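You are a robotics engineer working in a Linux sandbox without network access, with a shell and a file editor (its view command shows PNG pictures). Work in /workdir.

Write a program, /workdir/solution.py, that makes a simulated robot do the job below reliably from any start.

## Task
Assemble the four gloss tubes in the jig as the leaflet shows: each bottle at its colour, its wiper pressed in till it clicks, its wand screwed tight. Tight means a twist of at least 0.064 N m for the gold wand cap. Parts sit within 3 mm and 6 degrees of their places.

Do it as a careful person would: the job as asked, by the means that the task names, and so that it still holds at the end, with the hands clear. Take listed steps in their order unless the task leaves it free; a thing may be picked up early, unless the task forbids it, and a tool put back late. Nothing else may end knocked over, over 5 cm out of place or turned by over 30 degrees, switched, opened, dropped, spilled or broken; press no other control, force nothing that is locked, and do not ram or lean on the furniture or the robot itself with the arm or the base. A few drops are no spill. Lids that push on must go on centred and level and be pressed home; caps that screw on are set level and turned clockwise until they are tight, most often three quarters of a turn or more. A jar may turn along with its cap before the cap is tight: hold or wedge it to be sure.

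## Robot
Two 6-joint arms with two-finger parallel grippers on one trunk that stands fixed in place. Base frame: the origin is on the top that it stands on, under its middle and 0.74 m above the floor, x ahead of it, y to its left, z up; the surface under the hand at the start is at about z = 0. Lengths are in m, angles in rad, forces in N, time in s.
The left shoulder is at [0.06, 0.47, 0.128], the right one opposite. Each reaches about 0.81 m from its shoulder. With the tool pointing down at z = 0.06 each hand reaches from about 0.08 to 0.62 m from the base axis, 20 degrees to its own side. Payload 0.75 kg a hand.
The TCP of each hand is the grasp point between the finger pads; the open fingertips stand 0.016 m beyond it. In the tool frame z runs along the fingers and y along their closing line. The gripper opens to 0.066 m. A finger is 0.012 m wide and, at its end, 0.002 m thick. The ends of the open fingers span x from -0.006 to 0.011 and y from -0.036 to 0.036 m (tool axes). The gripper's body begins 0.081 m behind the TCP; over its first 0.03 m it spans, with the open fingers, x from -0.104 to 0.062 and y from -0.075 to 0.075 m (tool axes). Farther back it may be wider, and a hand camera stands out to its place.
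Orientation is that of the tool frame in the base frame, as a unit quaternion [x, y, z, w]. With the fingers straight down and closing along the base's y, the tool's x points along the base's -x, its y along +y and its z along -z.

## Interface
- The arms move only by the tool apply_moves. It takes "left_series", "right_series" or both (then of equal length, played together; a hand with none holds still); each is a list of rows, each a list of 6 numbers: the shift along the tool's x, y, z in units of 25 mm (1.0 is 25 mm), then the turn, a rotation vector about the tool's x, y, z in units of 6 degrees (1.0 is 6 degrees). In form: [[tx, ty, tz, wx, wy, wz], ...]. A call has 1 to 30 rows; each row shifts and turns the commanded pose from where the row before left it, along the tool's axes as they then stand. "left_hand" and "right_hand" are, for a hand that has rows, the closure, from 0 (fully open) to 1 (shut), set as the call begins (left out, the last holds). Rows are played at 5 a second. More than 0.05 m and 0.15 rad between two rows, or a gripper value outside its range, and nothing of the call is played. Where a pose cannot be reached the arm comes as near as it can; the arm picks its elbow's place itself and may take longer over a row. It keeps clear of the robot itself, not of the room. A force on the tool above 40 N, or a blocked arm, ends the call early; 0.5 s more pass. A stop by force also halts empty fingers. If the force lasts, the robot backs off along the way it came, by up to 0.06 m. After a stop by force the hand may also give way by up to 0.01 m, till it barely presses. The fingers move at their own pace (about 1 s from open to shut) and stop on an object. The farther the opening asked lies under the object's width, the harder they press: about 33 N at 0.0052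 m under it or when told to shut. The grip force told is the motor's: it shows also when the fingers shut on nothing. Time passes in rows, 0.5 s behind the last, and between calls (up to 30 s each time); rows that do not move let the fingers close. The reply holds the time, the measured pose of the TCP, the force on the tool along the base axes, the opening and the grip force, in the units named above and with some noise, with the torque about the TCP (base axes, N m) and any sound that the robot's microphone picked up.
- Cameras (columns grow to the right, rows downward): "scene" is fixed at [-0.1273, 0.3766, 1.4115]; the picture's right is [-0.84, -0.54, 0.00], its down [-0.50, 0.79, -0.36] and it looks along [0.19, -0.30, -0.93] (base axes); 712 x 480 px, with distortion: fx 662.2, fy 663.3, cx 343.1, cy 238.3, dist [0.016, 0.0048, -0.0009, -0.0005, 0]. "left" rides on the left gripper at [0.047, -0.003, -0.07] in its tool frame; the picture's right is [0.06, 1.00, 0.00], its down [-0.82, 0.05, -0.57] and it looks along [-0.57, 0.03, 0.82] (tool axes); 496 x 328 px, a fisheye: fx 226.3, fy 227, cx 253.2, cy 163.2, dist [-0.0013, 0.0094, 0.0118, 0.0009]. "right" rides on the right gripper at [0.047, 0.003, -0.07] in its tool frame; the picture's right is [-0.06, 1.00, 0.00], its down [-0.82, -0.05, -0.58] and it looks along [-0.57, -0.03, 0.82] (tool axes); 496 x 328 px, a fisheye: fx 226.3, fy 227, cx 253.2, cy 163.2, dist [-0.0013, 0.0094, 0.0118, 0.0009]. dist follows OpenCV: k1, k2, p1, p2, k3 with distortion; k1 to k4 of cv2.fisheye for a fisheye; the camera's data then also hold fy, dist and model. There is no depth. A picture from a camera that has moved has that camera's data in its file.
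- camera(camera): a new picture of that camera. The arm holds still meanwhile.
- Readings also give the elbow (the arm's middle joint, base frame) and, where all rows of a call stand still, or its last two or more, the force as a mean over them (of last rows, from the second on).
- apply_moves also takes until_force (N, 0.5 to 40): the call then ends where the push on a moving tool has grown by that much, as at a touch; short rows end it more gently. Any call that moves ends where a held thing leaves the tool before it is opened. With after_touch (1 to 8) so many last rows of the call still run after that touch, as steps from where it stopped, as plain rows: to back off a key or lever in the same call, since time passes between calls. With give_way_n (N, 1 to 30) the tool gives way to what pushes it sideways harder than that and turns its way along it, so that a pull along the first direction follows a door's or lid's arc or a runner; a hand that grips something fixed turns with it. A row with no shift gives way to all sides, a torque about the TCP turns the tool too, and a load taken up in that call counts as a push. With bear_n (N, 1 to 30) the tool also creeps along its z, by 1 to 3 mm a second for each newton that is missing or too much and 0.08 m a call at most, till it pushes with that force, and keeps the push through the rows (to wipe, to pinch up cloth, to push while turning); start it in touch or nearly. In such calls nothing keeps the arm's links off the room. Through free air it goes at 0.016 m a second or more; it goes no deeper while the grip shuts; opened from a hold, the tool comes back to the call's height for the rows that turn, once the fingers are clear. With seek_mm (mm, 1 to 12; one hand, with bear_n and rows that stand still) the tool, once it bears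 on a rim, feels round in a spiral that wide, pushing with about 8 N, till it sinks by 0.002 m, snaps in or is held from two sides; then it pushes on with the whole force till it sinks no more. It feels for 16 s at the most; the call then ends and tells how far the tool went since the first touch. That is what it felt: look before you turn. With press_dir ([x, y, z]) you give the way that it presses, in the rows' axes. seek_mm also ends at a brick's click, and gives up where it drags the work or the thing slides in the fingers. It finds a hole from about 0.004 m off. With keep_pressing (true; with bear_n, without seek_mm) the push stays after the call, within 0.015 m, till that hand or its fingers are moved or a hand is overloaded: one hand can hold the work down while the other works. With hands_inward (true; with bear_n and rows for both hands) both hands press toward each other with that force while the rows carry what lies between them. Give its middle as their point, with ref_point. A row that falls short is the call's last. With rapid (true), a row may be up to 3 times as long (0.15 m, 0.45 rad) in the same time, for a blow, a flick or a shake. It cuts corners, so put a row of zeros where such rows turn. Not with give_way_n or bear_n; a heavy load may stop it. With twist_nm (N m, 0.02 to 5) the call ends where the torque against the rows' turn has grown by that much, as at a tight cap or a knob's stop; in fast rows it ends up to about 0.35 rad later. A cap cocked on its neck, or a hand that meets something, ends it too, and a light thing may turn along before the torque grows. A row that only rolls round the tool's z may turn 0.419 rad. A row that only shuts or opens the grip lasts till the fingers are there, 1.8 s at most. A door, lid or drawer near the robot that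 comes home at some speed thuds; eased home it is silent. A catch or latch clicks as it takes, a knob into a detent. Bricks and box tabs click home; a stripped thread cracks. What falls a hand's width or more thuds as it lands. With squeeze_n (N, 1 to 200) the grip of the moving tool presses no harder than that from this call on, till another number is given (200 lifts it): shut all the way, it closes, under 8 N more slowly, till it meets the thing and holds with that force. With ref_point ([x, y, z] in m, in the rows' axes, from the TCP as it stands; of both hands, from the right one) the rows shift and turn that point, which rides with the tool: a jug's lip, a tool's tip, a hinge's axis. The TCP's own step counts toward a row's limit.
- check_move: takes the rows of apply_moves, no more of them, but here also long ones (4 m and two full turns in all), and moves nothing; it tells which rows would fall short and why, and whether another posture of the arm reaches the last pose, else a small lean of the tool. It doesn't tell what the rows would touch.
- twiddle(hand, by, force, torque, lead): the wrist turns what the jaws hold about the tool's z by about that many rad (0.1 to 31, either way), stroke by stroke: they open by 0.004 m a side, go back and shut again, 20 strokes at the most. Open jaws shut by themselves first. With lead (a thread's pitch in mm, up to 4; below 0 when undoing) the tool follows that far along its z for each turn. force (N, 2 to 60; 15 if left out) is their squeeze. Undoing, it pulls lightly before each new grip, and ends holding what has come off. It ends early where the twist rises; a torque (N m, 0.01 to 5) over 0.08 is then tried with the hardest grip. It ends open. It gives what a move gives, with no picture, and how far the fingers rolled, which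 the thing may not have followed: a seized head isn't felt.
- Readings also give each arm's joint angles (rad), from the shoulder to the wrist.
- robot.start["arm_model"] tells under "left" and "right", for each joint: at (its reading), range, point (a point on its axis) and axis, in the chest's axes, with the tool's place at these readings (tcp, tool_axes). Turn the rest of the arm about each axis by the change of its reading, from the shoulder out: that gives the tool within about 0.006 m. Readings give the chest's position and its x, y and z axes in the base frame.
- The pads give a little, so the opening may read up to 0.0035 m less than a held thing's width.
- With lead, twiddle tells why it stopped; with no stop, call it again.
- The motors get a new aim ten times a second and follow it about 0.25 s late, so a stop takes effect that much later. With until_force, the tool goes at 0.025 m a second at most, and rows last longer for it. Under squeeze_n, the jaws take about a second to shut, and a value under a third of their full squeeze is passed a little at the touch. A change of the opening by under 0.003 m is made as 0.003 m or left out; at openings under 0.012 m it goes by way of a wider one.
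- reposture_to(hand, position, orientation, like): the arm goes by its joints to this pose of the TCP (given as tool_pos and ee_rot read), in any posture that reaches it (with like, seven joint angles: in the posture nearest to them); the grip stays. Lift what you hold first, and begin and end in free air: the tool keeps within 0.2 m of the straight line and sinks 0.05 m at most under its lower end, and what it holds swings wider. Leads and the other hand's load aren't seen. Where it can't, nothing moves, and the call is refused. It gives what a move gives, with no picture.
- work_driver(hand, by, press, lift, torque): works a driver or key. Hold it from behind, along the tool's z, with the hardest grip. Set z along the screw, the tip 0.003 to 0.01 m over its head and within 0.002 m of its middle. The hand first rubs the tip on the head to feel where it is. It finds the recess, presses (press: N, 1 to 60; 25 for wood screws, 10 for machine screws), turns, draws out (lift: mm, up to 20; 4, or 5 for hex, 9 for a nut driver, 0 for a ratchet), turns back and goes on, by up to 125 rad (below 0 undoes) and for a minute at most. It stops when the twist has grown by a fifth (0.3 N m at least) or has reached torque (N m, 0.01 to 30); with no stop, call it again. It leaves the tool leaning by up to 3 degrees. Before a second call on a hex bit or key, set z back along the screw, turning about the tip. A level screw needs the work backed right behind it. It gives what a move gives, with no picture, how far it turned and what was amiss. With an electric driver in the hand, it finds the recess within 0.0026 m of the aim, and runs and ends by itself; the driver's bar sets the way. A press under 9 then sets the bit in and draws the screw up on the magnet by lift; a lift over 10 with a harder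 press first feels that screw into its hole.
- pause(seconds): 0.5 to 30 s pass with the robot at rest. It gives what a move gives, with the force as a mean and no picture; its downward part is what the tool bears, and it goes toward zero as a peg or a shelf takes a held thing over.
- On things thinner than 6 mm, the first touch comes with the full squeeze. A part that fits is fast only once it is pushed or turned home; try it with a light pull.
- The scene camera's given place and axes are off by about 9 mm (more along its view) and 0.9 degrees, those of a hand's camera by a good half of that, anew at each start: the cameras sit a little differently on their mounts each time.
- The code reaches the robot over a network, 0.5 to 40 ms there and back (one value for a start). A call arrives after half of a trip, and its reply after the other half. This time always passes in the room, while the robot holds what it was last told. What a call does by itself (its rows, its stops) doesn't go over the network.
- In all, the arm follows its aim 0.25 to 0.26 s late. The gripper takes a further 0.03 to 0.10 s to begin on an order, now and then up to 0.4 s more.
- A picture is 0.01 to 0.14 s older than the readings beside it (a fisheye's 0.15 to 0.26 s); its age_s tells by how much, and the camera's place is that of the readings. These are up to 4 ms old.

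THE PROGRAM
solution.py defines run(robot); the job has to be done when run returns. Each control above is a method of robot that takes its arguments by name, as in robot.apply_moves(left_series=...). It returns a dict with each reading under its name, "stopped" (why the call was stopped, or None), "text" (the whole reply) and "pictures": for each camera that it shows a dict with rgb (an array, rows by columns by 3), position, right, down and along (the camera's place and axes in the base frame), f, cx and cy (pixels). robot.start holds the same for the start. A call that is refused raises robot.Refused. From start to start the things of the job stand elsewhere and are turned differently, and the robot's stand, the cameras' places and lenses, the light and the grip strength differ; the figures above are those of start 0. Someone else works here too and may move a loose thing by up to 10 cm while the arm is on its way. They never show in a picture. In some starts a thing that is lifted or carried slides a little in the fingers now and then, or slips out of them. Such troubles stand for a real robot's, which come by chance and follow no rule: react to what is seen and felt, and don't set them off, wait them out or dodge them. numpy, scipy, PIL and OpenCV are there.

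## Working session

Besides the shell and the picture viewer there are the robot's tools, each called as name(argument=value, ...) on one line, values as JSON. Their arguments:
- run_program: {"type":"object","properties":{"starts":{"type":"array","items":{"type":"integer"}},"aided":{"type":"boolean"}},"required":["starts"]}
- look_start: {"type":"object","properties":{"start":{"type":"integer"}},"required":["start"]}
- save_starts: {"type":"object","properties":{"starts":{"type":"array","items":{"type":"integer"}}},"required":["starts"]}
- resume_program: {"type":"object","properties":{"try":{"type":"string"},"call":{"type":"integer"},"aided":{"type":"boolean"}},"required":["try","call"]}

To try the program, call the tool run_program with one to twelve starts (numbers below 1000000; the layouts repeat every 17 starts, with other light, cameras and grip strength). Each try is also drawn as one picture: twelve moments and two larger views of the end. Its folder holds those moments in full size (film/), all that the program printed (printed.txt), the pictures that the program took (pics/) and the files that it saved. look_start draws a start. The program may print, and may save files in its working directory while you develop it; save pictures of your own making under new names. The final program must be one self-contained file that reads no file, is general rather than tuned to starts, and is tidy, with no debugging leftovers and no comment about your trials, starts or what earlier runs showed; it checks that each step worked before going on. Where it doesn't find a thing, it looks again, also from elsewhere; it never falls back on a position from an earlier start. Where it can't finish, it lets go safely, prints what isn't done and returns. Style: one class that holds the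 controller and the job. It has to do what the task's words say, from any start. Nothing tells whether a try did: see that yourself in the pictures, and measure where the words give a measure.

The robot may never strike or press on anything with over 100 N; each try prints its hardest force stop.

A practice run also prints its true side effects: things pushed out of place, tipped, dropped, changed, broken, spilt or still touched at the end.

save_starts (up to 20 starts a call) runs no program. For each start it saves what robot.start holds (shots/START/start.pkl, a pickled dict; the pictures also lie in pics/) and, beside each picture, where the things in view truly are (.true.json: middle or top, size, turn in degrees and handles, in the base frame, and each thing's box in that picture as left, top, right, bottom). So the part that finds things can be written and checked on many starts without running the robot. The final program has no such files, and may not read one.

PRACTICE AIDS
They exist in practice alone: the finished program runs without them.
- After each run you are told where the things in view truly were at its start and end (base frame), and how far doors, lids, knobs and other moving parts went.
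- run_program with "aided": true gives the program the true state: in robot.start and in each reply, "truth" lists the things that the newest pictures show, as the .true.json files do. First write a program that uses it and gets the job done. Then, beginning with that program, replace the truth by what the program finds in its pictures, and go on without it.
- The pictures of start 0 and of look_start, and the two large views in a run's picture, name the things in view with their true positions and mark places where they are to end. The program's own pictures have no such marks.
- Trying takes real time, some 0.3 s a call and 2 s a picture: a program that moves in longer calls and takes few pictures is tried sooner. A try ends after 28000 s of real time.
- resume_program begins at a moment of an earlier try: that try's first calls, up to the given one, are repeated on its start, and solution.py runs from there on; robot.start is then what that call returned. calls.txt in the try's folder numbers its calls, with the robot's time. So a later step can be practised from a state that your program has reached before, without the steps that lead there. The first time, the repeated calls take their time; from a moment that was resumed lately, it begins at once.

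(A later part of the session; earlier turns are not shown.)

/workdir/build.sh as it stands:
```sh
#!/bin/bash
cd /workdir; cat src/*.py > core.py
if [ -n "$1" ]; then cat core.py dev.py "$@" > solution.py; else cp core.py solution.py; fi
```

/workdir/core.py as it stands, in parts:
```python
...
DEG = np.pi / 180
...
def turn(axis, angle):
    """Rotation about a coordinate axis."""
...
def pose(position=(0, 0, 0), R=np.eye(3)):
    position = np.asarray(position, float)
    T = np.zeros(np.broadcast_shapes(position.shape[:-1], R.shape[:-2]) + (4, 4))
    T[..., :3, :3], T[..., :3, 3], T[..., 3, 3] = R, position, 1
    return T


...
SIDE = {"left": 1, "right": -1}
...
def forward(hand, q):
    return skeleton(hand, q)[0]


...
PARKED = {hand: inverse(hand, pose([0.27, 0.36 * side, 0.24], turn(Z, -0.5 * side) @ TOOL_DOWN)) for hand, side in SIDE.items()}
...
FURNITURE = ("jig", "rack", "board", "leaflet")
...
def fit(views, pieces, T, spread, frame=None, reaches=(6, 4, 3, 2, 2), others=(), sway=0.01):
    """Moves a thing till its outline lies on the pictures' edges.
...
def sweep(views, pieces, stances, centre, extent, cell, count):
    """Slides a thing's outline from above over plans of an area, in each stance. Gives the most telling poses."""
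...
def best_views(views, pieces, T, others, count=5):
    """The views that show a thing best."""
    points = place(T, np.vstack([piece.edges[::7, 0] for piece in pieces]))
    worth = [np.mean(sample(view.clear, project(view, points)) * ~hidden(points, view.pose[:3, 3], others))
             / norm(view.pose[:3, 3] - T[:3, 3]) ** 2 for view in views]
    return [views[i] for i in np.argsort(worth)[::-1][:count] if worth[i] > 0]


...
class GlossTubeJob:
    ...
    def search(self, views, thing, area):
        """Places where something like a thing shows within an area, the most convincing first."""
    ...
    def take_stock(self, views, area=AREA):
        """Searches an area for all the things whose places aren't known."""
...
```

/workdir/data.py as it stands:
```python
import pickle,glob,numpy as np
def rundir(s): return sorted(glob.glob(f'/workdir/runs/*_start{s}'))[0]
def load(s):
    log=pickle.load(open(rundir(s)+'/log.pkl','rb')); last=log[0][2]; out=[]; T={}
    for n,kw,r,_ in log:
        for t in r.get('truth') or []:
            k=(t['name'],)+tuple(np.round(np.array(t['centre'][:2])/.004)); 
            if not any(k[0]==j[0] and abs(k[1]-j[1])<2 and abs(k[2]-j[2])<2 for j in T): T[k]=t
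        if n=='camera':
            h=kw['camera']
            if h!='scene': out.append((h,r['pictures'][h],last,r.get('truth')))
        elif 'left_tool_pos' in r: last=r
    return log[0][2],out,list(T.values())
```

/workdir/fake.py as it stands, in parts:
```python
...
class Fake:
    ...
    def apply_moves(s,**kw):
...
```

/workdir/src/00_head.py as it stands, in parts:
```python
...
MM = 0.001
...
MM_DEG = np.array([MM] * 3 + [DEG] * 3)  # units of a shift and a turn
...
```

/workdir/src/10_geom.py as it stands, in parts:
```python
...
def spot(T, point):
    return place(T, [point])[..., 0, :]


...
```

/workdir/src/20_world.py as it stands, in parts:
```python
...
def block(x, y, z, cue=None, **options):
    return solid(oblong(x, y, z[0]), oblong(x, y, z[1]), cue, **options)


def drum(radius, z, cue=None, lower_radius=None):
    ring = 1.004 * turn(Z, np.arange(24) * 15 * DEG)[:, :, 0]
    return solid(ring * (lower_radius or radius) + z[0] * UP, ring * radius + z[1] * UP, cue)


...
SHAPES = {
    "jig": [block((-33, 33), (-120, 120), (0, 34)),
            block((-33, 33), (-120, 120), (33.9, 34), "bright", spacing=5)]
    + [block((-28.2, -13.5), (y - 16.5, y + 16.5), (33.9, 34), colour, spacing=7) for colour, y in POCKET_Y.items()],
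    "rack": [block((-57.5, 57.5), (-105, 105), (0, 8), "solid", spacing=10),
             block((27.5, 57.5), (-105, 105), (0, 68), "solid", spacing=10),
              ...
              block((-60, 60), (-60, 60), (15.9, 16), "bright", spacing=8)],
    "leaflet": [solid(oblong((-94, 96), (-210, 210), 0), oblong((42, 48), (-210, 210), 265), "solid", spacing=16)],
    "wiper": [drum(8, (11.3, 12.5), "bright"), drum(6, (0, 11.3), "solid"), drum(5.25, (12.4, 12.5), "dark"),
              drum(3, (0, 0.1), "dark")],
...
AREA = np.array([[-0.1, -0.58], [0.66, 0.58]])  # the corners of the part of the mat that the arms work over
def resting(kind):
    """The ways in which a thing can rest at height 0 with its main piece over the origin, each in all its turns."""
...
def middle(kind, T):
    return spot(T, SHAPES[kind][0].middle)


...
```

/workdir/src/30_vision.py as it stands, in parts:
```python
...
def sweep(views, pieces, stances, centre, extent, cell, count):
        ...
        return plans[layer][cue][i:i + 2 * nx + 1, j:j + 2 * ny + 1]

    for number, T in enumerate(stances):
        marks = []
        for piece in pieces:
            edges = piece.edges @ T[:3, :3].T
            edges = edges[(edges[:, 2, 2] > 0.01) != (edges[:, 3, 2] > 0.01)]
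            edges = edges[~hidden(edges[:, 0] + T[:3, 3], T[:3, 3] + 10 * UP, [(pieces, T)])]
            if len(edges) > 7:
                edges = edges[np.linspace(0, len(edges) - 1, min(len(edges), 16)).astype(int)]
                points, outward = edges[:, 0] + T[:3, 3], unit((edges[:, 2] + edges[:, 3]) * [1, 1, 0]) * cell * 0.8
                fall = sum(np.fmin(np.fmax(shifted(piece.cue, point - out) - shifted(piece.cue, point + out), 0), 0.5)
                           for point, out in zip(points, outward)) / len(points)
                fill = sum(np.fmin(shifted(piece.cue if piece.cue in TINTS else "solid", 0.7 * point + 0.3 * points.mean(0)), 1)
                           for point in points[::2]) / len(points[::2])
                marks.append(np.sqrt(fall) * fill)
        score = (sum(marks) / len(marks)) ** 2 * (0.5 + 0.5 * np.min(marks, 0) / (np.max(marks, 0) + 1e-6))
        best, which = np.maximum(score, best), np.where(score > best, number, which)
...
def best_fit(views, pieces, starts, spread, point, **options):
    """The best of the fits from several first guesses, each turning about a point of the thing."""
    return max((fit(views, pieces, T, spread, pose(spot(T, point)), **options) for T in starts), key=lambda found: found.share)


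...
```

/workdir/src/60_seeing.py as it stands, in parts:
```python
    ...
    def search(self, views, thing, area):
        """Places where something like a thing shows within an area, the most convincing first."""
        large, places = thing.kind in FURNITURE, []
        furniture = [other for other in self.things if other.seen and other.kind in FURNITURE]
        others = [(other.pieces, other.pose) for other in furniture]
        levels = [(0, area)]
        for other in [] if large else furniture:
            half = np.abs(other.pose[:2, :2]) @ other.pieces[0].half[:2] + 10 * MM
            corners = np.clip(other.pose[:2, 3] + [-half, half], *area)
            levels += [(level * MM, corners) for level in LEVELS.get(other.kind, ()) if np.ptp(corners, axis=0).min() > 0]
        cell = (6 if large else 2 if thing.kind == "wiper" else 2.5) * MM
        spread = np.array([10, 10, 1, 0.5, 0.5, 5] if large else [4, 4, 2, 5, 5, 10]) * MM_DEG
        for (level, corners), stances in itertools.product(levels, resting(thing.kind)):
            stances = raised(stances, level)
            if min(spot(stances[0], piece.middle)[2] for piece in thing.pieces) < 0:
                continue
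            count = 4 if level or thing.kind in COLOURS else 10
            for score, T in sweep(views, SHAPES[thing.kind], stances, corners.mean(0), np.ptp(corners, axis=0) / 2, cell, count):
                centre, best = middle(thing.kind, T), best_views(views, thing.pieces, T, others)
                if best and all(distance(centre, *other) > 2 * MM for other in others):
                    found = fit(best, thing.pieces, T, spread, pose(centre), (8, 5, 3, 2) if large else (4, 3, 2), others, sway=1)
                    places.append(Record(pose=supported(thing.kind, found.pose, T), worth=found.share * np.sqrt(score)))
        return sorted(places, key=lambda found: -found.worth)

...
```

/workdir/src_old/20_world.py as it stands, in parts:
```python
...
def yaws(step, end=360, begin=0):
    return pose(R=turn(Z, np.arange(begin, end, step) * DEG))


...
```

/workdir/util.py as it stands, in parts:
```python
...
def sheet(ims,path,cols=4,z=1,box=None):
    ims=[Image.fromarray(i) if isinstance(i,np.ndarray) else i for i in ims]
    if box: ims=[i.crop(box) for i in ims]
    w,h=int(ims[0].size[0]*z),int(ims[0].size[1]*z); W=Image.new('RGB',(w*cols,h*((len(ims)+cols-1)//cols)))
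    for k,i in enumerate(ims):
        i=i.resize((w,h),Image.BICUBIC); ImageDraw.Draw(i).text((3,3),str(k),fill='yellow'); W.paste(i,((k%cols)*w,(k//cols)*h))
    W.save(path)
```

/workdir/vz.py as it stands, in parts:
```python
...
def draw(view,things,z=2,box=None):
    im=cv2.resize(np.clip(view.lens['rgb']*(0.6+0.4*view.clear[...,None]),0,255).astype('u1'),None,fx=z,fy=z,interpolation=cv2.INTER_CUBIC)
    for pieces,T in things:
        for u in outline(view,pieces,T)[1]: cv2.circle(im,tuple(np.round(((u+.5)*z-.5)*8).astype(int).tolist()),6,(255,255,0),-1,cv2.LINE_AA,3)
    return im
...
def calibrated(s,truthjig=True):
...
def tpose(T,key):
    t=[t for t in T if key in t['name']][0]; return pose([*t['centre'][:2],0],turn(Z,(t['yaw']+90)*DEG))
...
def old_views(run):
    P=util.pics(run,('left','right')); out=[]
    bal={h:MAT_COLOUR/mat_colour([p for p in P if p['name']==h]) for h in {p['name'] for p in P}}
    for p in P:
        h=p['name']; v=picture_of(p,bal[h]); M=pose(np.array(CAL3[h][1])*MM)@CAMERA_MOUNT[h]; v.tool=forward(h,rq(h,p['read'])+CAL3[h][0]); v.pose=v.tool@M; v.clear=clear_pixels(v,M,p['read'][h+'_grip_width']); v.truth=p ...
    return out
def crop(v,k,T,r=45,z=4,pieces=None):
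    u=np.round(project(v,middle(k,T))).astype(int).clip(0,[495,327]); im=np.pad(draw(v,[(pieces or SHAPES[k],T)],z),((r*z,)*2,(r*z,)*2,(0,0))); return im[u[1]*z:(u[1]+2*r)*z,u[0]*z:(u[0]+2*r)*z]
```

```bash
        return foot

    def seated(self, view, colour, foot, stage):
        """Whether the part that a tube gets at a stage shows in its place."""
        kind, height = parts_of(colour, stage)[-1]
        T, others = raised(foot, height), self.in_view(view)
        if kind == "wiper":  # its white flange covers the coloured rim of the neck
            ring = place(T, 6.9 * MM * turn(Z, np.arange(24) * 15 * DEG)[:, :, 0] + WIPER_TOP * UP)
            return np.median(sample(view.cues[CUES.index(colour)], project(view, ring))) < 0.3
        return fit([view], SHAPES[kind], T, np.array([1, 1, 1.5, 1.5, 1.5, 2]) * MM_DEG, None, (5, 3, 2), others).share > 0.3

    def feel_held(self, hand):
        """Makes sure that the fingers still hold their part."""
        arm = self.arms[hand]
        if self.opening(hand) < 0.4 * arm.held.hold.width:
            part, arm.held = arm.held, None
            part.pose = self.tool(hand) @ part.grip
            self.things.append(part)
            self.lose(part)
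EOF
cat > src/70_job.py <<'EOF'

    # ------------------------------------------------------------ handling

    def foot(self, colour):
        return self.jig.pose @ pose(POCKETS[colour])

    def set_stage(self, colour, stage):
        self.stages[colour] = stage
        self.jig.pieces = SHAPES["jig"] + [piece for colour, stage in self.stages.items()
                                           for piece in moved(assembled(parts_of(colour, stage)), POCKETS[colour])]

    def go_over(self, hand, T, rise, point=PAD, **options):
        """Brings the tool exactly over T; straight, unless it has far to turn."""
        T = raised(T, rise)
        if np.abs(self.posture(hand, T) - self.joints(hand)).max() > 0.5:
            self.travel(hand, self.posture(hand, raised(T, max(self.tool(hand)[2, 3] - T[2, 3], 0))))
        if not self.glide(hand, T):
            raise Setback("the %s arm was stopped" % hand)
        self.settle(hand, T, point, **options)

    def rise(self, hand, height):
        """Lifts the tool straight up, as far as the arm reaches."""
        postures = self.posture(hand, raised(self.tool(hand), np.linspace(0, height, int(height / (20 * MM)) + 2)))
        limit = min(joint_room(postures[0]), 0) - 0.08
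        return self.follow(hand, [postures[0], *itertools.takewhile(lambda q: joint_room(q) > limit, postures[1:])][1:] or postures[:1],
                           learn=False)

    def take(self, part, grasp):
        """Picks a part up, looking at it twice on the way down."""
        hand, way = grasp.hand, HANDLING[part.kind]
        self.park(OTHER[hand])
        self.travel(hand, grasp.top, grasp.hold.opening)
        view = self.look(hand)
        if not self.see_again(view, part):
            self.lose(part)
        self.see_surroundings(view, part)
        takes = self.choices(hand, part.kind, part.pose, LIFT, ignore=part, stay=2)
        grasp = self.best_grasp(hand, part.kind, takes, grasp.leaves)
        if np.isinf(grasp.cost):
            raise Setback("there is no room to take the %s" % NAMES[part.kind])
        if abs(grasp.hold.opening - self.opening(hand)) > 3 * MM:
            self.fingers(hand, grasp.hold.opening)
        relative = inv(part.pose) @ grasp.tool
        self.go_over(hand, grasp.tool, way.clear + 3 * MM, slack=(1.5 * MM, 2 * MM))
        if not self.see_again(self.look(hand), part, (-2.5 * MM, 0, 2.5 * MM)):
            self.lose(part)
        tool = part.pose @ relative
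        self.go_over(hand, tool, way.clear)
        if not self.glide(hand, tool, learn=False) or self.miss(hand, tool)[2] < -5 * MM:
            raise Setback("the fingers met something beside the %s" % NAMES[part.kind])
        self.settle(hand, tool, slack=(MM, 1.2 * MM), tries=2)
        self.fingers(hand, 0, squeeze_n=way.squeeze)
        if not -5.5 * MM < self.opening(hand) - grasp.hold.width < 1.5 * MM:
            self.fingers(hand, grasp.hold.opening)
            self.lose(part)
        self.things = [thing for thing in self.things if thing is not part]
        self.arms[hand].held, part.hold, part.grip = part, grasp.hold, inv(grasp.hold.tool)
        self.rise(hand, LIFT[-1])
        self.feel_held(hand)

    def best_release(self, hand, places, rises, stay=0.1):
        """The best tool pose for leaving the held part in one of some poses, or None."""
        held = self.arms[hand].held
        tools = np.concatenate([T @ yaws(HANDLING[held.kind].step) @ inv(held.grip) for T in places])
        ways = self.approaches(hand, tools, rises, held.hold.opening, stay=stay)
        return tools[np.argmin(ways.cost)] if np.isfinite(ways.cost.min()) else None

    def let_go(self, hand, rise):
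        arm = self.arms[hand]
        self.feel_held(hand)
        self.fingers(hand, arm.held.hold.opening)
        part, arm.held = arm.held, None
        self.rise(hand, rise)
        return part

    def put_down(self, hand, places=None):
        """Sets the held part on the bare mat."""
        held = self.arms[hand].held
        places = places or self.resting_places(held.kind, self.tool(hand)[:3, 3] * [1, 1, 0])
        tool = self.best_release(hand, places, LIFT) if places else None
        if tool is None:
            raise Setback("there is no place to set the %s down" % NAMES[held.kind])
        self.park(OTHER[hand])
        self.travel(hand, self.posture(hand, raised(tool, LIFT[-1])))
        T = tool @ held.grip
        self.see_in_hand(self.look(hand))
        tool = T @ inv(held.grip)
        self.go_over(hand, tool, 10 * MM)
        self.glide(hand, raised(tool, -1.5 * MM), step=4 * MM, learn=False)
        self.let_go(hand, LIFT[-1])
        held.pose = T
        self.things.append(held)

    def fetch(self, kind, seat, rises):
        """Gets a part of a kind into a hand so that it can go to its seat, by way of the mat if it must."""
        if not any(thing.kind == kind and thing.seen for thing in self.things):
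            self.look_everywhere()
        parts = [thing for thing in self.things if thing.kind == kind and thing.seen]
        if not parts:
            raise Setback("no %s is in sight" % NAMES[kind])
        leaves = {hand: self.choices(hand, kind, seat, rises) for hand in SIDE}
        takes = [(part, hand, self.choices(hand, kind, part.pose, LIFT, ignore=part)) for part in parts for hand in SIDE]
        part, grasp = min(((part, self.best_grasp(hand, kind, take, leaves[hand])) for part, hand, take in takes),
                          key=lambda pair: pair[1].cost + pair[0].doubts)
        cost, relay = grasp.cost, None
        for T in self.resting_places(kind, (middle(kind, part.pose) + seat[:3, 3]) * [0.5, 0.5, 0]) if cost > 7 else []:
            halfway = {hand: self.choices(hand, kind, T, LIFT) for hand in SIDE}
            onward = min(self.best_grasp(hand, kind, halfway[hand], leaves[hand]).cost for hand in SIDE)
            for other, hand, take in takes if onward < 5 else []:
                first = self.best_grasp(hand, kind, take, halfway[hand])
                if first.cost + onward < cost + (0 if relay is not None else 3):
                    cost, part, grasp, relay = first.cost + onward, other, first, T
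            if relay is not None and cost < 8:
                break
        if np.isinf(cost):
            for part in parts:
                part.seen = False
            raise Setback("no %s can be taken where it lies" % NAMES[kind])
        self.take(part, grasp)
        if relay is not None:
            self.put_down(grasp.hand, [relay])

    def insert(self, colour):
        """Takes a tube to its next stage by putting in its bottle, its wiper or its wand."""
        stage = self.stages[colour] + 1
        kind, height = parts_of(colour, stage)[-1]
        way = HANDLING[kind]
        rises = np.linspace(way.end + 6 * MM, way.entry + 45 * MM, 5)
        for hand, arm in self.arms.items():
            if arm.held and (arm.held.kind != kind or self.best_release(hand, [raised(self.foot(colour), height)], rises) is None):
                self.put_down(hand)
        holding = [hand for hand, arm in self.arms.items() if arm.held]
        if not holding:
            self.fetch(kind, raised(self.foot(colour), height), rises)
            return
        hand, held = holding[0], self.arms[holding[0]].held
        self.park(OTHER[hand])
        self.travel(hand, self.posture(hand, raised(self.best_release(hand, [raised(self.foot(colour), height)], rises), rises[-1])))
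        for gap in (12 * MM, 5 * MM, 5 * MM, 5 * MM):
            view = self.look(hand)
            self.see_in_hand(view)
            seat = self.see_tube(view, colour) @ pose(height * UP)
            tool = self.best_release(hand, [seat], rises, stay=3)
            if tool is None:
                raise Setback("the %s has slid in the fingers" % NAMES[kind])
            tip = spot(held.grip, way.foot * UP)
            error = norm(self.miss(hand, tool, tip)[:2])
            self.go_over(hand, tool, way.entry + gap, tip)
            if gap < 10 * MM and error < 2 * MM:
                break
        for rise, slack in ((way.trial, 0.55 * (way.entry - way.trial) + 2 * MM), (way.end, max(0.3 * way.entry, 7 * MM))):
            moving = self.glide(hand, raised(tool, rise), step=6 * MM, learn=False)
            self.feel_held(hand)
            if not moving or self.miss(hand, raised(tool, rise), tip)[2] < -slack:
                raise Setback("the %s doesn't go in" % NAMES[kind])
        part = self.let_go(hand, way.clear + 20 * MM)
        view = self.look(hand)
        self.set_stage(colour, stage)
        if not self.seated(view, colour, self.see_tube(view, colour), stage):
            self.set_stage(colour, stage - 1)
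            part.pose = seat
            self.things.append(part)
            self.lose(part)

    def come_down_on(self, colour, height, point, opening):
        """Brings the better placed hand straight over a tube. Gives it, and its pose with a point of it at that height."""
        def options(foot):
            return foot @ pose(height * UP) @ yaws(15) @ pose(R=TOOL_DOWN) @ pose(-point)

        rises = np.array([4, 10, 40]) * MM
        hand, ways = min(((hand, self.approaches(hand, options(self.foot(colour)), rises, opening)) for hand in SIDE),
                         key=lambda pair: pair[1].cost.min())
        if np.isinf(ways.cost.min()):
            raise Setback("no hand gets straight over the %s tube" % colour)
        i = np.argmin(ways.cost + self.random.uniform(0, self.tries, len(ways.cost)))
        self.park(OTHER[hand])
        self.travel(hand, ways.tops[i], 40 * MM)
        view = self.look(hand)
        foot, stage = self.see_tube(view, colour), self.stages[colour]
        if not self.seated(view, colour, foot, stage):
            kind = parts_of(colour, stage)[-1][0]
            self.set_stage(colour, stage - 1)
            self.things.append(Record(kind=kind, pieces=SHAPES[kind], pose=foot, seen=False, doubts=0))
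            raise Setback("the %s tube has lost its %s" % (colour, NAMES[kind]))
        self.go_over(hand, options(foot)[i], 20 * MM, point)
        return hand, options(self.see_tube(self.look(hand), colour))[i]

    def press(self, colour):
        """Pushes a wiper's flange down with both fingertips until it clicks."""
        hand, tool = self.come_down_on(colour, parts_of(colour, WIPER_IN)[-1][1] + WIPER_TOP, PAD, 10 * MM)
        self.fingers(hand, 9.5 * MM)
        self.go_over(hand, tool, 5 * MM)
        clicks = self.clicks
        for depth in np.array([0, 6, 11, 15, 19, 23, 27, 31]) * MM:
            if not self.glide(hand, raised(tool, -depth), step=1, learn=False) or self.clicks > clicks:
                break
        self.rise(hand, 40 * MM)
        if self.clicks == clicks:
            raise Setback("the %s tube's wiper didn't click" % colour)
        self.set_stage(colour, WIPER_HOME)

    def twist(self, hand):
        """The torque that resists a clockwise turn of the hand."""
        return self.reading[hand + "_moment"][2]

    def screw(self, colour):
        """Turns a wand's cap clockwise, stroke by stroke, until the twist shows that it is tight."""
        opening = 37 * MM
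        hand, tool = self.come_down_on(colour, parts_of(colour, WAND_IN)[-1][1] + CAP_TOP - MM, np.zeros(3), opening)
        side = -SIDE[hand]  # the sign with which the last joint turns clockwise
        rolls = np.arange(-2.8, 2.81, 0.1) - side * self.posture(hand, tool)[5]
        free = self.clearance(hand, self.posture(hand, tool @ pose(R=turn(Z, rolls))), opening) > MM
        first, last = rolls[~free & (rolls < 0)].max(initial=rolls[0] - 0.1) + 0.1, rolls[~free & (rolls > 0)].min(initial=rolls[-1] + 0.1) - 0.1
        self.go_over(hand, tool, 0, np.zeros(3))
        start, turned, tight = side * self.joints(hand)[5], 0.0, False

        def angle():
            return side * self.joints(hand)[5] - start

        while not tight and turned < 8 * np.pi and last - first > 0.8:
            self.roll(hand, first - angle())
            self.roll(hand, 0.1)
            self.settle(hand, tool @ pose(min(turned / (2 * np.pi), 2) * PITCH * UP, turn(Z, angle())), np.zeros(3), (MM, 1.5 * MM), 2)
            self.rest()
            friction, begin, wary = self.twist(hand), angle(), -np.inf
            self.fingers(hand, 0, squeeze_n=20)
            if not 17 * MM < self.opening(hand) < 24 * MM:
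                break
            while not tight and angle() < last - 0.1:
                step = 0.1 if angle() < wary else min(last - angle(), 2.8)
                stopped = not self.roll(hand, step, step * PITCH / (2 * np.pi), twist_nm=0.06)
                if self.twist(hand) - friction > LEAST_TWIST:
                    self.rest()
                    tight = self.twist(hand) - friction > LEAST_TWIST
                if stopped or self.twist(hand) - friction > 0.6 * LEAST_TWIST:
                    wary = angle() + 0.8
            turned += angle() - begin
            self.fingers(hand, opening)
        self.fingers(hand, opening)
        self.rise(hand, 45 * MM)
        if not tight:
            raise Setback("the %s tube's cap didn't come tight" % colour)
        self.set_stage(colour, TIGHT)
        view = self.look(hand)
        if not self.seated(view, colour, self.see_tube(view, colour), TIGHT):
            self.set_stage(colour, WAND_IN)
            raise Setback("the %s tube's cap isn't down" % colour)

    # ------------------------------------------------------------ the whole job

    def prepare(self):
        """Calibrates, and finds the furniture and the parts."""
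        for hand in sorted(SIDE, key=lambda hand: -abs(self.tool(hand)[1, 3])):
            self.park(hand)
        self.calibrate(0.03 * bool(self.tries))
        self.take_stock(self.views)
        if not all(thing.seen for thing in self.things if thing.kind in FURNITURE):
            self.look_everywhere()
        self.unseen = []

    def advance(self, colour):
        """Works on a tube until it is at its next stage."""
        stage = self.stages[colour]
        self.look_for_lost()
        if not self.jig.seen:
            self.look_everywhere()
        if not self.jig.seen:
            raise Setback("the jig is not in sight")
        if stage in (WIPER_IN, WAND_IN):
            self.empty_hands()
            (self.press if stage == WIPER_IN else self.screw)(colour)
        for _ in range(5):
            if self.stages[colour] == stage:
                self.insert(colour)

    def empty_hands(self):
        for hand, arm in self.arms.items():
            if arm.held:
                self.put_down(hand)

    def recover(self):
        """After a setback: notes what has slipped from the fingers, and lifts the hands away from the work."""
        for hand, arm in self.arms.items():
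            if arm.held:
                with contextlib.suppress(Setback):
                    self.feel_held(hand)
            lowest = min(spot(self.tool(hand), PAD)[2], spot(self.tool(hand) @ arm.held.grip, HANDLING[arm.held.kind].foot * UP)[2] if arm.held else 1)
            if lowest < 0.12:
                self.rise(hand, 0.125 - lowest)

    def attempt(self, step, *arguments):
        """Runs a step, and tells whether it went without a setback."""
        try:
            step(*arguments)
            return True
        except (Setback, self.robot.Refused) as setback:
            print("Setback:", setback)
        with contextlib.suppress(Setback, self.robot.Refused):
            self.recover()
        return False

    def run(self):
        for self.tries in range(3):
            if self.attempt(self.prepare):
                break
        failures = collections.Counter()
        while not self.unseen:
            pending = [(stage, failures[colour, stage] // 3, order, colour) for order, (colour, stage) in enumerate(self.stages.items())
                       if stage < TIGHT and failures[colour, stage] < 7]
            if not pending:
                break
            stage, *_, colour = min(pending)
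            self.tries = failures[colour, stage]
            self.attempt(self.advance, colour)
            failures[colour, stage] += self.stages[colour] <= stage
        self.attempt(self.empty_hands)
        for hand in SIDE:
            self.attempt(self.park, hand)
        for colour, stage in self.stages.items():
            print("The %s tube is %s." % (colour, "finished" if stage == TIGHT else "not finished: " + TO_DO[stage]))


def run(robot):
    GlossTubeJob(robot).run()
EOF
python3 - <<'EOF'
p='/workdir/src/00_head.py'; s=open(p).read()
s=s.replace('import itertools\n','import collections\nimport contextlib\nimport itertools\n').replace('UP = np','MM_DEG = np.array([MM] * 3 + [DEG] * 3)  # units of a shift and a turn\nUP = np'); open(p,'w').write(s)
p='/workdir/src/20_world.py'; s=open(p).read()
s=s.replace('''FURNITURE = (''','''NAMES = {**{kind: kind for kind in SHAPES}, **{colour: colour + " bottle" for colour in COLOURS}}
FURNITURE = (''')
s=s.replace('''def pad_pieces''','''def supported(kind, T, stance):
    """A measured pose, put back to the height of the stance that it was found in; only a wand may lie aslant."""
    if kind == "wand":
        return T
    heading = rotvec(T[:3, :3] @ stance[:3, :3].T)[2]
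    return pose(middle(kind, T) * [1, 1, 0], turn(Z, heading)) @ pose(-middle(kind, stance) * [1, 1, 0]) @ stance


def pad_pieces''')
s=s.replace('''def holds(''','''def assembled(parts):
    return [piece for kind, height in parts for piece in moved(SHAPES[kind], height * UP)]


def holds(''')
open(p,'w').write(s)
EOF
./build.sh; python3 -c "import core"; wc -l core.py
```

```text
1438 core.py
```

```bash
cd /workdir; wc -l src/*
cat > u1.py <<'EOF'
from core import *
import data, fake, time, sys
np.set_printoptions(precision=0,suppress=True,linewidth=200)
def truth_pose(t):
    n=t['name']; c=np.array(t['centre']); y=t['yaw']*DEG; tilt=t['tilt']*DEG
    for k in FURNITURE:
        if k in n: return k,pose([c[0],c[1],0],turn(Z,y+np.pi/2))
    if 'gloss bottle' in n: k=n.split()[0]; R=turn(Z,y); return k,pose(c-R@[0,0,.0365],R)
    if 'wiper' in n: R=turn(Z,y)@turn(Y,tilt) if tilt>.5 else np.eye(3); return 'wiper',pose(c-R@[0,0,.00625],R)
    if 'wand' in n: R=turn(Z,y)@turn(Y,tilt); return 'wand',pose(c-R@[0,0,-.0125],R)
    return None,None
if __name__=='__main__':
  for s in map(int,sys.argv[1:]):
    import vz, t12, pickle
    views,T=vz.calibrated(s); job=GlossTubeJob(fake.Fake(s-17)); job.views=views
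    for h in SIDE: job.robot.T[h]=forward(h,PARKED[h]); job.reading=job.robot.apply_moves(**{h+'_series':[[0]*6]})
    t0=time.time(); job.jig.pose=vz.tpose(T,'jig'); job.jig.seen=True; job.take_stock(views); job.unseen=[]
    print(s,'stock %.0fs'%(time.time()-t0),'missing',[t.kind for t in job.things if not t.seen],flush=True)
    pickle.dump([(t.kind,t.pose) for t in job.things],open(f'viz/map{s}.pkl','wb'))
EOF
export OMP_NUM_THREADS=1; (timeout 550 python3 u1.py 17 18 19 20 21 22 23 24 25 > viz/u1a.txt 2>&1 &  timeout 550 python3 u1.py 26 27 28 29 30 31 32 33 > viz/u1b.txt 2>&1; wait); cat viz/u1a.txt viz/u1b.txt
```

```text
   23 src/00_head.py
  169 src/10_geom.py
  163 src/20_world.py
  266 src/30_vision.py
  292 src/50_motion.py
  201 src/60_seeing.py
  324 src/70_job.py
 1438 total
Traceback (most recent call last):
  File "/workdir/u1.py", line 15, in <module>
    views,T=vz.calibrated(s); job=GlossTubeJob(fake.Fake(s-17)); job.views=views
            ~~~~~~~~~~~~~^^^
  File "/workdir/vz.py", line 26, in calibrated
    v=picture_of(p,b); v.pose=forward(h,rq(h,r)+off)@M; v.clear=clear_pixels(v,M,.066); v.hand=h; views.append(v)
                       ^^^^^^
AttributeError: 'dict' object has no attribute 'pose' and no __dict__ for setting new attributes
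Traceback (most recent call last):
  File "/workdir/u1.py", line 15, in <module>
    views,T=vz.calibrated(s); job=GlossTubeJob(fake.Fake(s-17)); job.views=views
            ~~~~~~~~~~~~~^^^
  File "/workdir/vz.py", line 26, in calibrated
    v=picture_of(p,b); v.pose=forward(h,rq(h,r)+off)@M; v.clear=clear_pixels(v,M,.066); v.hand=h; views.append(v)
                       ^^^^^^
AttributeError: 'dict' object has no attribute 'pose' and no __dict__ for setting new attributes
```

```bash
cd /workdir; sed -i 's/v=picture_of(p,b);/v=Record(**picture_of(p,b));/; s/v=picture_of(p,bal\[h\]);/v=Record(**picture_of(p,bal[h]));/' vz.py
export OMP_NUM_THREADS=1; (timeout 550 python3 u1.py 17 18 19 20 21 22 23 24 25 > viz/u1a.txt 2>&1 &  timeout 550 python3 u1.py 26 27 28 29 30 31 32 33 > viz/u1b.txt 2>&1; wait); cat viz/u1a.txt viz/u1b.txt
```

```text
17 stock 32s missing ['wiper']
18 stock 36s missing ['leaflet']
19 stock 46s missing []
20 stock 38s missing []
21 stock 32s missing []
22 stock 32s missing []
23 stock 31s missing []
24 stock 32s missing []
25 stock 32s missing ['leaflet']
26 stock 32s missing []
27 stock 37s missing []
28 stock 41s missing []
29 stock 39s missing []
30 stock 34s missing []
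31 stock 32s missing []
32 stock 33s missing []
33 stock 32s missing []
```

```bash
cd /workdir; cat > u2.py <<'EOF'
from u1 import *
import vz,pickle,util
np.set_printoptions(precision=1)
def setup(s,load=True):
    views,T=vz.calibrated(s); job=GlossTubeJob(fake.Fake(s-17)); job.views=views
    for h in SIDE: job.robot.T[h]=forward(h,PARKED[h]); job.reading=job.robot.apply_moves(**{h+'_series':[[0]*6]})
    for t,(k,P) in zip(job.things,pickle.load(open(f'viz/map{s}.pkl','rb'))): t.pose=P; t.seen=P is not None
    job.unseen=[]
    return job,views,T
if __name__=='__main__':
  for s,k in((17,'wiper'),(18,'leaflet'),(25,'leaflet'),(19,'leaflet')):
    job,views,T=setup(s); th=[t for t in job.things if t.kind==k][-1]; th.seen=False
    print(s,[(round(f.worth,2),f.pose[:3,3]*1e3) for f in job.search(views,th,AREA)[:6]],[t['centre'] for t in T if k in t['name']])
    if s==17:
        P=[truth_pose(t)[1] for t in T if k in t['name'] and t['tilt']>45][0]
        V=best_views(views,th.pieces,P,[]); util.sheet([vz.crop(v,k,P,25,6) for v in V],'viz/a.png',cols=5)
EOF
OMP_NUM_THREADS=1 python3 u2.py
```

```text
17 [(np.float32(0.52), array([ 231.3, -130.5,    0. ])), (np.float32(0.44), array([ 212.8, -212.2,    0. ])), (np.float32(0.39), array([ 128.3, -359.5,    0. ])), (np.float32(0.24), array([ 128.2, -359.5,   12.5])), (np.float32(0.22), array([ 230.8, -131.8,   12.5])), (np.float32(0.19), array([ 238.1, -129.9,    5.9]))] [[0.232, -0.13, 0.006], [0.213, -0.211, 0.006], [0.13, -0.359, 0.006], [0.254, -0.297, 0.006]]
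18 [(np.float32(0.06), array([  3.4, 572.6,   0. ])), (np.float32(0.05), array([-55.2, 502.7,   0. ])), (np.float32(0.05), array([-50.5, 568. ,   0. ])), (np.float32(0.04), array([  86.3, -576.9,    0. ])), (np.float32(0.04), array([348.7, -50.4,   0. ])), (np.float32(0.03), array([412.3, -99.8,   0. ]))] [[0.518, 0.072, 0.133]]
25 [(np.float32(0.06), array([-56.4, 501.3,   0. ])), (np.float32(0.06), array([-16.5, 548.2,   0. ])), (np.float32(0.05), array([ -63.9, -552.8,    0. ])), (np.float32(0.04), array([-61.4, 543.4,   0. ])), (np.float32(0.04), array([ -26.7, -555. ,    0. ])), (np.float32(0.03), array([ -9.4, 572.5,   0. ]))] [[0.538, 0.087, 0.133]]
19 [(np.float32(0.28), array([557. ,  52.9,   0. ])), (np.float32(0.06), array([ -56.3, -551.4,    0. ])), (np.float32(0.05), array([-55.4, 547.9,   0. ])), (np.float32(0.05), array([ -32.5, -537.8,    0. ])), (np.float32(0.04), array([ -11.7, -566.2,    0. ])), (np.float32(0.04), array([ 20.2, 574.9,   0. ]))] [[0.557, 0.052, 0.133]]
```

View /workdir/viz/a.png

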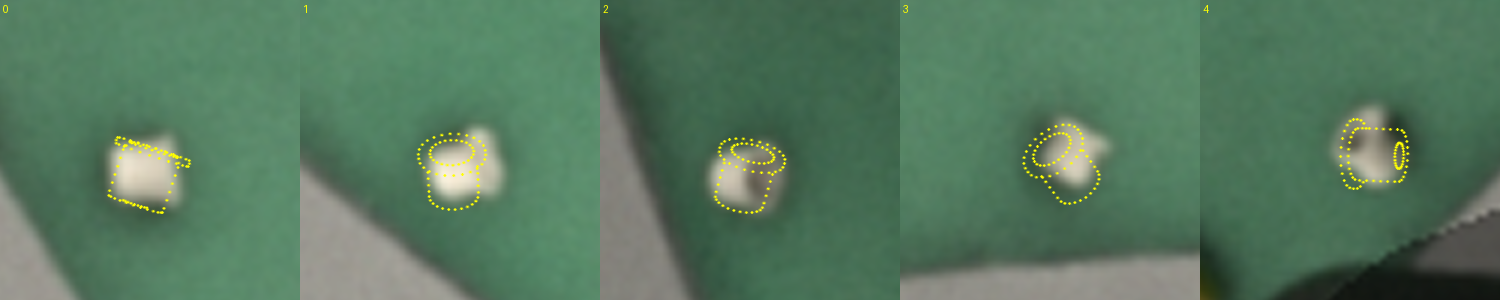

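```bash
cd /workdir; cat > u3.py <<'EOF'
from u2 import *
np.set_printoptions(precision=2)
for s,k,c in((17,'wiper',[.254,-.297]),(25,'wiper',[.216,-.276]),(18,'leaflet',[.518,.072]),(25,'leaflet',[.538,.087]),(19,'leaflet',[.557,.052])):
    job,views,T=setup(s); others=[(t.pieces,t.pose) for t in job.things[:3]]
    for si,st in enumerate(resting(k)):
        cell=(2 if k=='wiper' else 6)*MM
        allp=sweep(views,SHAPES[k],st,AREA.mean(0),np.ptp(AREA,axis=0)/2,cell,40)
        rank=[i for i,(sc,P) in enumerate(allp) if norm(middle(k,P)[:2]-c)<(.012 if k=='wiper' else .04)]
        print(s,k,si,'rank',rank,np.array([a for a,_ in allp[:12]]))
        for sc,P in sweep(views,SHAPES[k],st,c,(.02,.02),cell,1):
            f=fit(best_views(views,SHAPES[k],P,others),SHAPES[k],P,np.array([4,4,2,5,5,10] if k=='wiper' else [10,10,1,.5,.5,5])*MM_DEG,pose(middle(k,P)),(4,3,2) if k=='wiper' else (8,5,3,2),others,sway=1); print('    ',sc,f.share,f.shown,f.pose[:3,3]*1e3,f.pose[:3,2])
EOF
OMP_NUM_THREADS=1 python3 u3.py
```

```text
17 wiper 0 rank [] [0.36 0.32 0.27 0.14 0.13 0.13 0.12 0.12 0.11 0.11 0.1  0.1 ]
17 wiper 1 rank [15, 22] [0.18 0.17 0.16 0.16 0.16 0.15 0.15 0.14 0.13 0.13 0.13 0.13]
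     0.11104412 0.5876856 389 [ 257.95 -298.91    5.81] [-0.91  0.37  0.18]
17 wiper 2 rank [] [0.2  0.18 0.11 0.1  0.1  0.1  0.1  0.09 0.08 0.08 0.08 0.08]
     0.049516153 0.4585366 405 [ 252.11 -296.27   14.32] [ 0.01  0.05 -1.  ]
25 wiper 0 rank [] [0.43 0.36 0.31 0.14 0.14 0.13 0.13 0.12 0.11 0.11 0.11 0.1 ]
25 wiper 1 rank [3, 4] [0.17 0.16 0.16 0.16 0.15 0.14 0.14 0.13 0.13 0.12 0.12 0.12]
     0.15615973 0.47831085 398 [ 206.   -276.21    6.98] [1.   0.03 0.04]
25 wiper 2 rank [] [0.15 0.14 0.13 0.12 0.12 0.1  0.1  0.09 0.09 0.09 0.09 0.09]
     0.049430378 0.44379026 401 [ 212.22 -276.87   13.47] [-0.05 -0.02 -1.  ]
18 leaflet 0 rank [2] [0.17 0.16 0.15 0.14 0.13 0.13 0.13 0.13 0.12 0.12 0.12 0.12]
     0.15180354 0.6875 171 [517.44  74.41   1.03] [ 0.01 -0.    1.  ]
25 leaflet 0 rank [0, 2, 7] [0.16 0.16 0.15 0.13 0.13 0.13 0.12 0.12 0.12 0.12 0.11 0.11]
     0.17317945 0.081106864 156 [544.23  95.4    0.01] [-0. -0.  1.]
19 leaflet 0 rank [0] [0.15 0.13 0.13 0.13 0.12 0.12 0.12 0.12 0.12 0.11 0.1  0.1 ]
     0.14757614 0.03524229 222 [560.98  53.01   0.09] [0. 0. 1.]
```

```bash
cd /workdir; cat > u3.py <<'EOF'
from u2 import *
np.set_printoptions(precision=2); ims=[]
for s,k,c,h in((17,'wiper',[.254,-.297],132),(25,'wiper',[.216,-.276],-3)):
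    job,views,T=setup(s); others=[(t.pieces,t.pose) for t in job.things[:3]]
    P=pose([*c,0],turn(Z,h*DEG))@resting(k)[1][0]; V=best_views(views,SHAPES[k],P,others)
    for v in V:
        f=fit([v],SHAPES[k],P,np.array([4,4,1,2,2,2])*MM_DEG,pose(middle(k,P)),(5,4,3,2),others); print(round(f.share,2),end=' '); ims.append(vz.crop(v,k,f.pose,15,10))
    print([round(max(fit(V,SHAPES[k],pose([*c,0])@S,np.array([4,4,1,2,2,10])*MM_DEG,pose([*c,.006]),(4,3,2),others,sway=1).share for _ in [0]),2) for S in resting(k)[1]])
util.sheet(ims,'viz/a.png',cols=5)
job,views,T=setup(25); k='leaflet'; others=[(t.pieces,t.pose) for t in job.things[:3]]
sc,P=sweep(views,SHAPES[k],resting(k)[0],[.538,.087],(.02,.02),.006,1)[0]; print(P[:3,3],np.degrees(np.arctan2(P[1,0],P[0,0])))
V=best_views(views,SHAPES[k],P,others); util.sheet([vz.draw(v,[(SHAPES[k],P)],1) for v in V],'viz/b.png',cols=3)
EOF
OMP_NUM_THREADS=1 python3 u3.py
```

```text
0.21 0.2 0.24 0.4 0.5 [np.float32(0.43), np.float32(0.39), np.float32(0.43), np.float32(0.5), np.float32(0.43), np.float32(0.38), np.float32(0.28), np.float32(0.23), np.float32(0.22), np.float32(0.26), np.float32(0.3), np.float32(0.29), np.float32(0.31), np.float32(0.38), np.float32(0.33), np.float32(0.43), np.float32(0.41), np.float32(0.46)]
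0.48 0.42 0.44 0.43 0.35 [np.float32(0.43), np.float32(0.39), np.float32(0.37), np.float32(0.48), np.float32(0.44), np.float32(0.36), np.float32(0.27), np.float32(0.24), np.float32(0.24), np.float32(0.25), np.float32(0.23), np.float32(0.19), np.float32(0.22), np.float32(0.29), np.float32(0.35), np.float32(0.33), np.float32(0.34), np.float32(0.4)]
[0.54 0.09 0.  ] -18.0
```

View /workdir/viz/a.png

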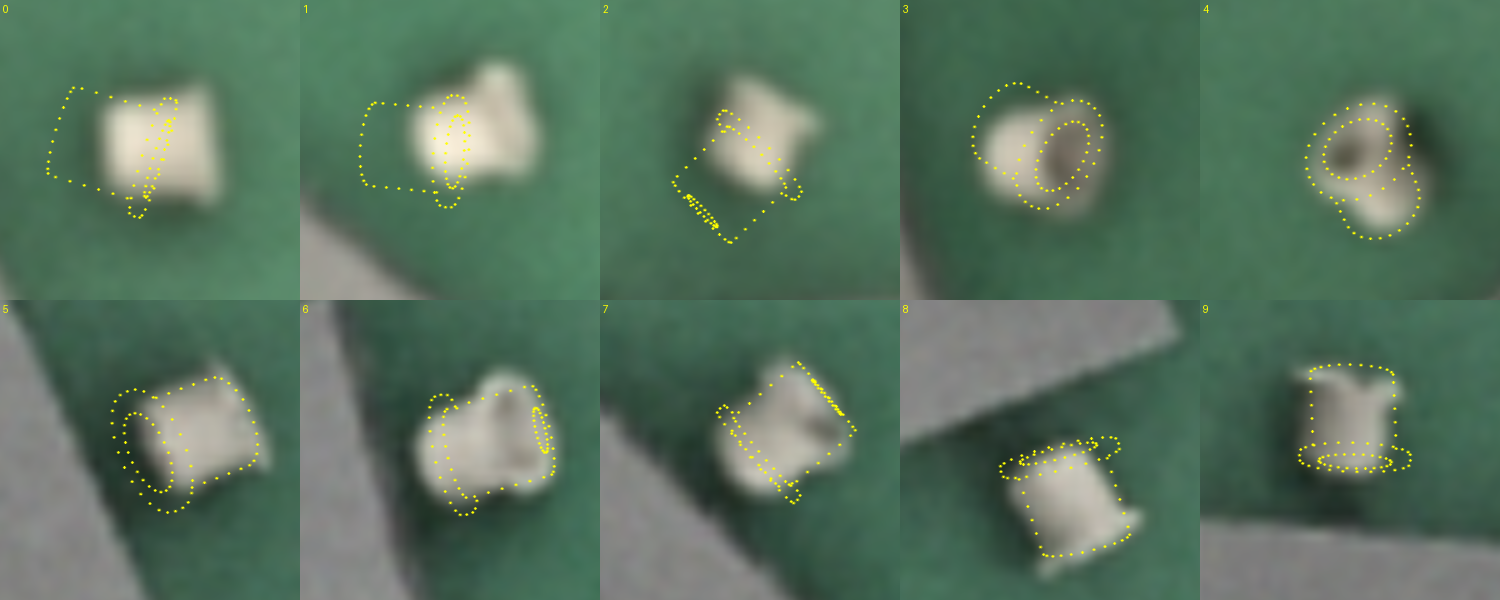

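View /workdir/viz/b.png

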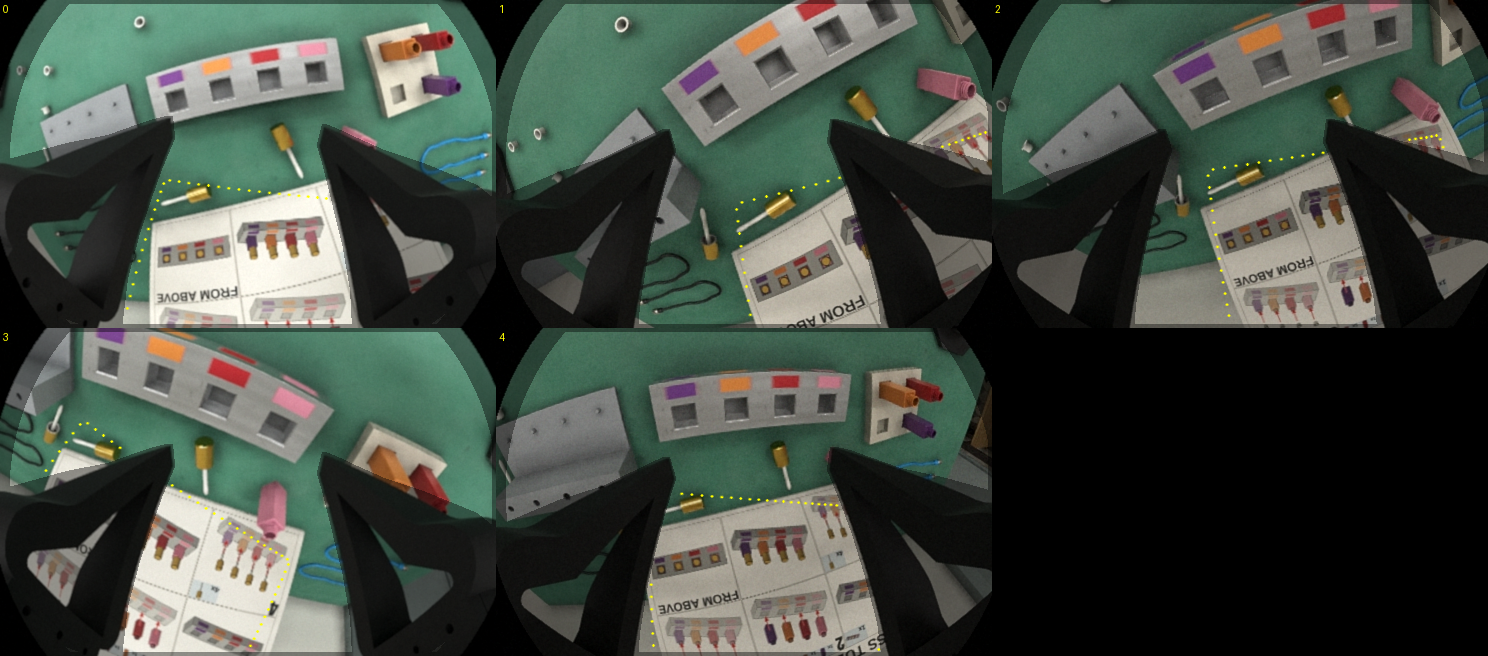

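```bash
cd /workdir; python3 - <<'EOF'
p='src/20_world.py'; s=open(p).read()
s=s.replace('''265), "solid", spacing=16)],''','''265), "solid", spacing=16),
                block((-94, -70), (-210, 210), (0, 0.1), "solid", spacing=16)],''')
s=s.replace('''[drum(8, (11.3, 12.5), "bright"), drum(6, (0, 11.3), "solid"), drum''','''[drum(6, (0, 11.3), "solid"), drum(7.9, (11.3, 12.5), "bright"), drum''')
s=s.replace('''def supported(''','''def look_alikes(kind, T):
    """A pose and those that can be mistaken for it: a wiper on its side looks much the same whichever way it points."""
    if kind != "wiper" or abs(T[2, 2]) > 0.7:
        return T[None]
    return pose(middle(kind, T)) @ yaws(30) @ pose(-middle(kind, T)) @ T


def supported(''')
open(p,'w').write(s)
p='src/30_vision.py'; s=open(p).read()
s=s.replace('''            if len(edges) > 7:
''','''            if len(edges) > 7 and np.linalg.eigvalsh(np.cov(edges[:, 0, :2].T))[0] > (1.6 * MM) ** 2:
''')
open(p,'w').write(s)
p='src/60_seeing.py'; s=open(p).read()
s=s.replace('''                    found = fit(best, thing.pieces, T, spread, pose(centre), (8, 5, 3, 2) if large else (4, 3, 2), others, sway=1)
''','''                    found = best_fit(best, thing.pieces, look_alikes(thing.kind, T), spread, thing.pieces[0].middle,
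                                     reaches=(10, 7, 5, 3, 2) if large else (4, 3, 2), others=others, sway=1)
''')
open(p,'w').write(s)
EOF
./build.sh; cat > u3.py <<'EOF'
from u2 import *
np.set_printoptions(precision=2)
for s in map(int,sys.argv[1:]):
    job,views,T=setup(s); o=[s]
    for k in('leaflet','wiper'):
        th=[t for t in job.things if t.kind==k][-1]; th.seen=False; t0=time.time(); F=job.search(views,th,AREA); keep=[]
        for f in F:
            if all(norm(middle(k,f.pose)-middle(k,g.pose))>.013 for g in keep): keep.append(f)
        tr=[t for t in T if k in t['name']]
        for f in keep[:len(tr)+1]:
            c=spot(f.pose,[0,0,.00625]); e=[(c-t['centre'])[:2] for t in tr]; i=np.argmin(norm(e,axis=1))
            ang=np.degrees(np.arctan2(f.pose[1,0],f.pose[0,0]))-tr[i]['yaw']-90
            o.append('%.2f'%f.worth+('X' if norm(e[i])>(.015 if k=='wiper' else .06) else '(%.0f,%.0f'%tuple(e[i]*1e3)+(',%.0f)'%ang if k=='leaflet' or f.pose[2,2]<.9 else ')')))
        o.append('%.0fs |'%(time.time()-t0))
    print(*o,flush=True)
EOF
export OMP_NUM_THREADS=1; (timeout 550 python3 u3.py 17 18 19 20 21 22 23 24 25 > viz/u1a.txt 2>&1 &  timeout 550 python3 u3.py 26 27 28 29 30 31 32 33 > viz/u1b.txt 2>&1; wait); cat viz/u1a.txt viz/u1b.txt
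```

```text
17 0.33(0,1,-1) 0.21(-1,59,-1) 2s | 0.52(-1,-1) 0.44(-0,-1) 0.38(-2,-1) 0.36(-2,0,199) 0.26X 17s |
18 0.06X 0.06X 1s | 0.49(1,-0) 0.42(0,-0) 0.38(-1,0) 0.34(1,0) 0.25X 20s |
19 0.31(0,1,-0) 0.07X 1s | 0.45(2,0) 0.40(2,-0) 0.37(2,-0) 0.32(2,1) 0.22X 16s |
20 0.32(1,1,-0) 0.22(13,57,-0) 2s | 0.52(-0,-1) 0.49(0,-1) 0.39(1,-0) 0.34(1,-1) 0.28X 15s |
21 0.33(-1,4,1) 0.21X 1s | 0.50(0,-2) 0.30X 0.30(2,-0) 0.28(3,-1) 0.27X 15s |
22 0.31(0,0,0) 0.05X 1s | 0.55(-0,0) 0.53(0,-1) 0.46(0,0) 0.41(0,0) 0.26X 15s |
23 0.34(1,1,0) 0.21(10,56,0) 1s | 0.46(1,-0) 0.46(0,-0) 0.41(2,-0) 0.32(0,-0) 0.29X 14s |
24 0.32(-0,1,0) 0.25(-0,58,-0) 1s | 0.49(1,0) 0.44(1,-1) 0.44(1,-0) 0.38(1,0) 0.30X 14s |
25 0.06X 0.05(-21,10,-13) 1s | 0.55(-0,0) 0.54(-3,0) 0.49(-2,0) 0.41(-4,-0,2) 0.26X 13s |
26 0.39(1,-2,-0) 0.31(-2,36,-0) 1s | 0.56(0,-1) 0.53(-0,-1) 0.49(-0,0) 0.34(0,0) 0.28X 17s |
27 0.32(0,1,-0) 0.24(-0,52,-0) 2s | 0.43(3,-0) 0.41(0,-2) 0.32(2,-2) 0.32(3,-1) 0.28X 19s |
28 0.41(-0,0,-0) 0.26(-6,54,-0) 1s | 0.57(2,-0) 0.54(-1,-0) 0.44(2,-0) 0.36(1,-0) 0.27X 15s |
29 0.38(-1,1,-0) 0.20X 1s | 0.49(0,1) 0.40(-0,0) 0.39(1,1) 0.33(1,0) 0.29X 16s |
30 0.38(0,0,0) 0.29(0,55,0) 1s | 0.55(1,0) 0.54(-0,0) 0.50(-0,1) 0.46(1,1) 0.26X 14s |
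31 0.34(1,1,0) 0.06X 1s | 0.49(0,-0) 0.41(-2,0) 0.37(-2,-0) 0.33(1,1) 0.28X 14s |
32 0.34(2,-2,-0) 0.07X 1s | 0.56(-0,-0) 0.51(-0,-0) 0.44(-2,-0) 0.42(0,-0) 0.26X 14s |
33 0.32(0,-0,-0) 0.21(-1,55,-0) 1s | 0.55(4,-1) 0.52(4,-0) 0.40(3,0) 0.40(0,-0) 0.29X 14s |
```

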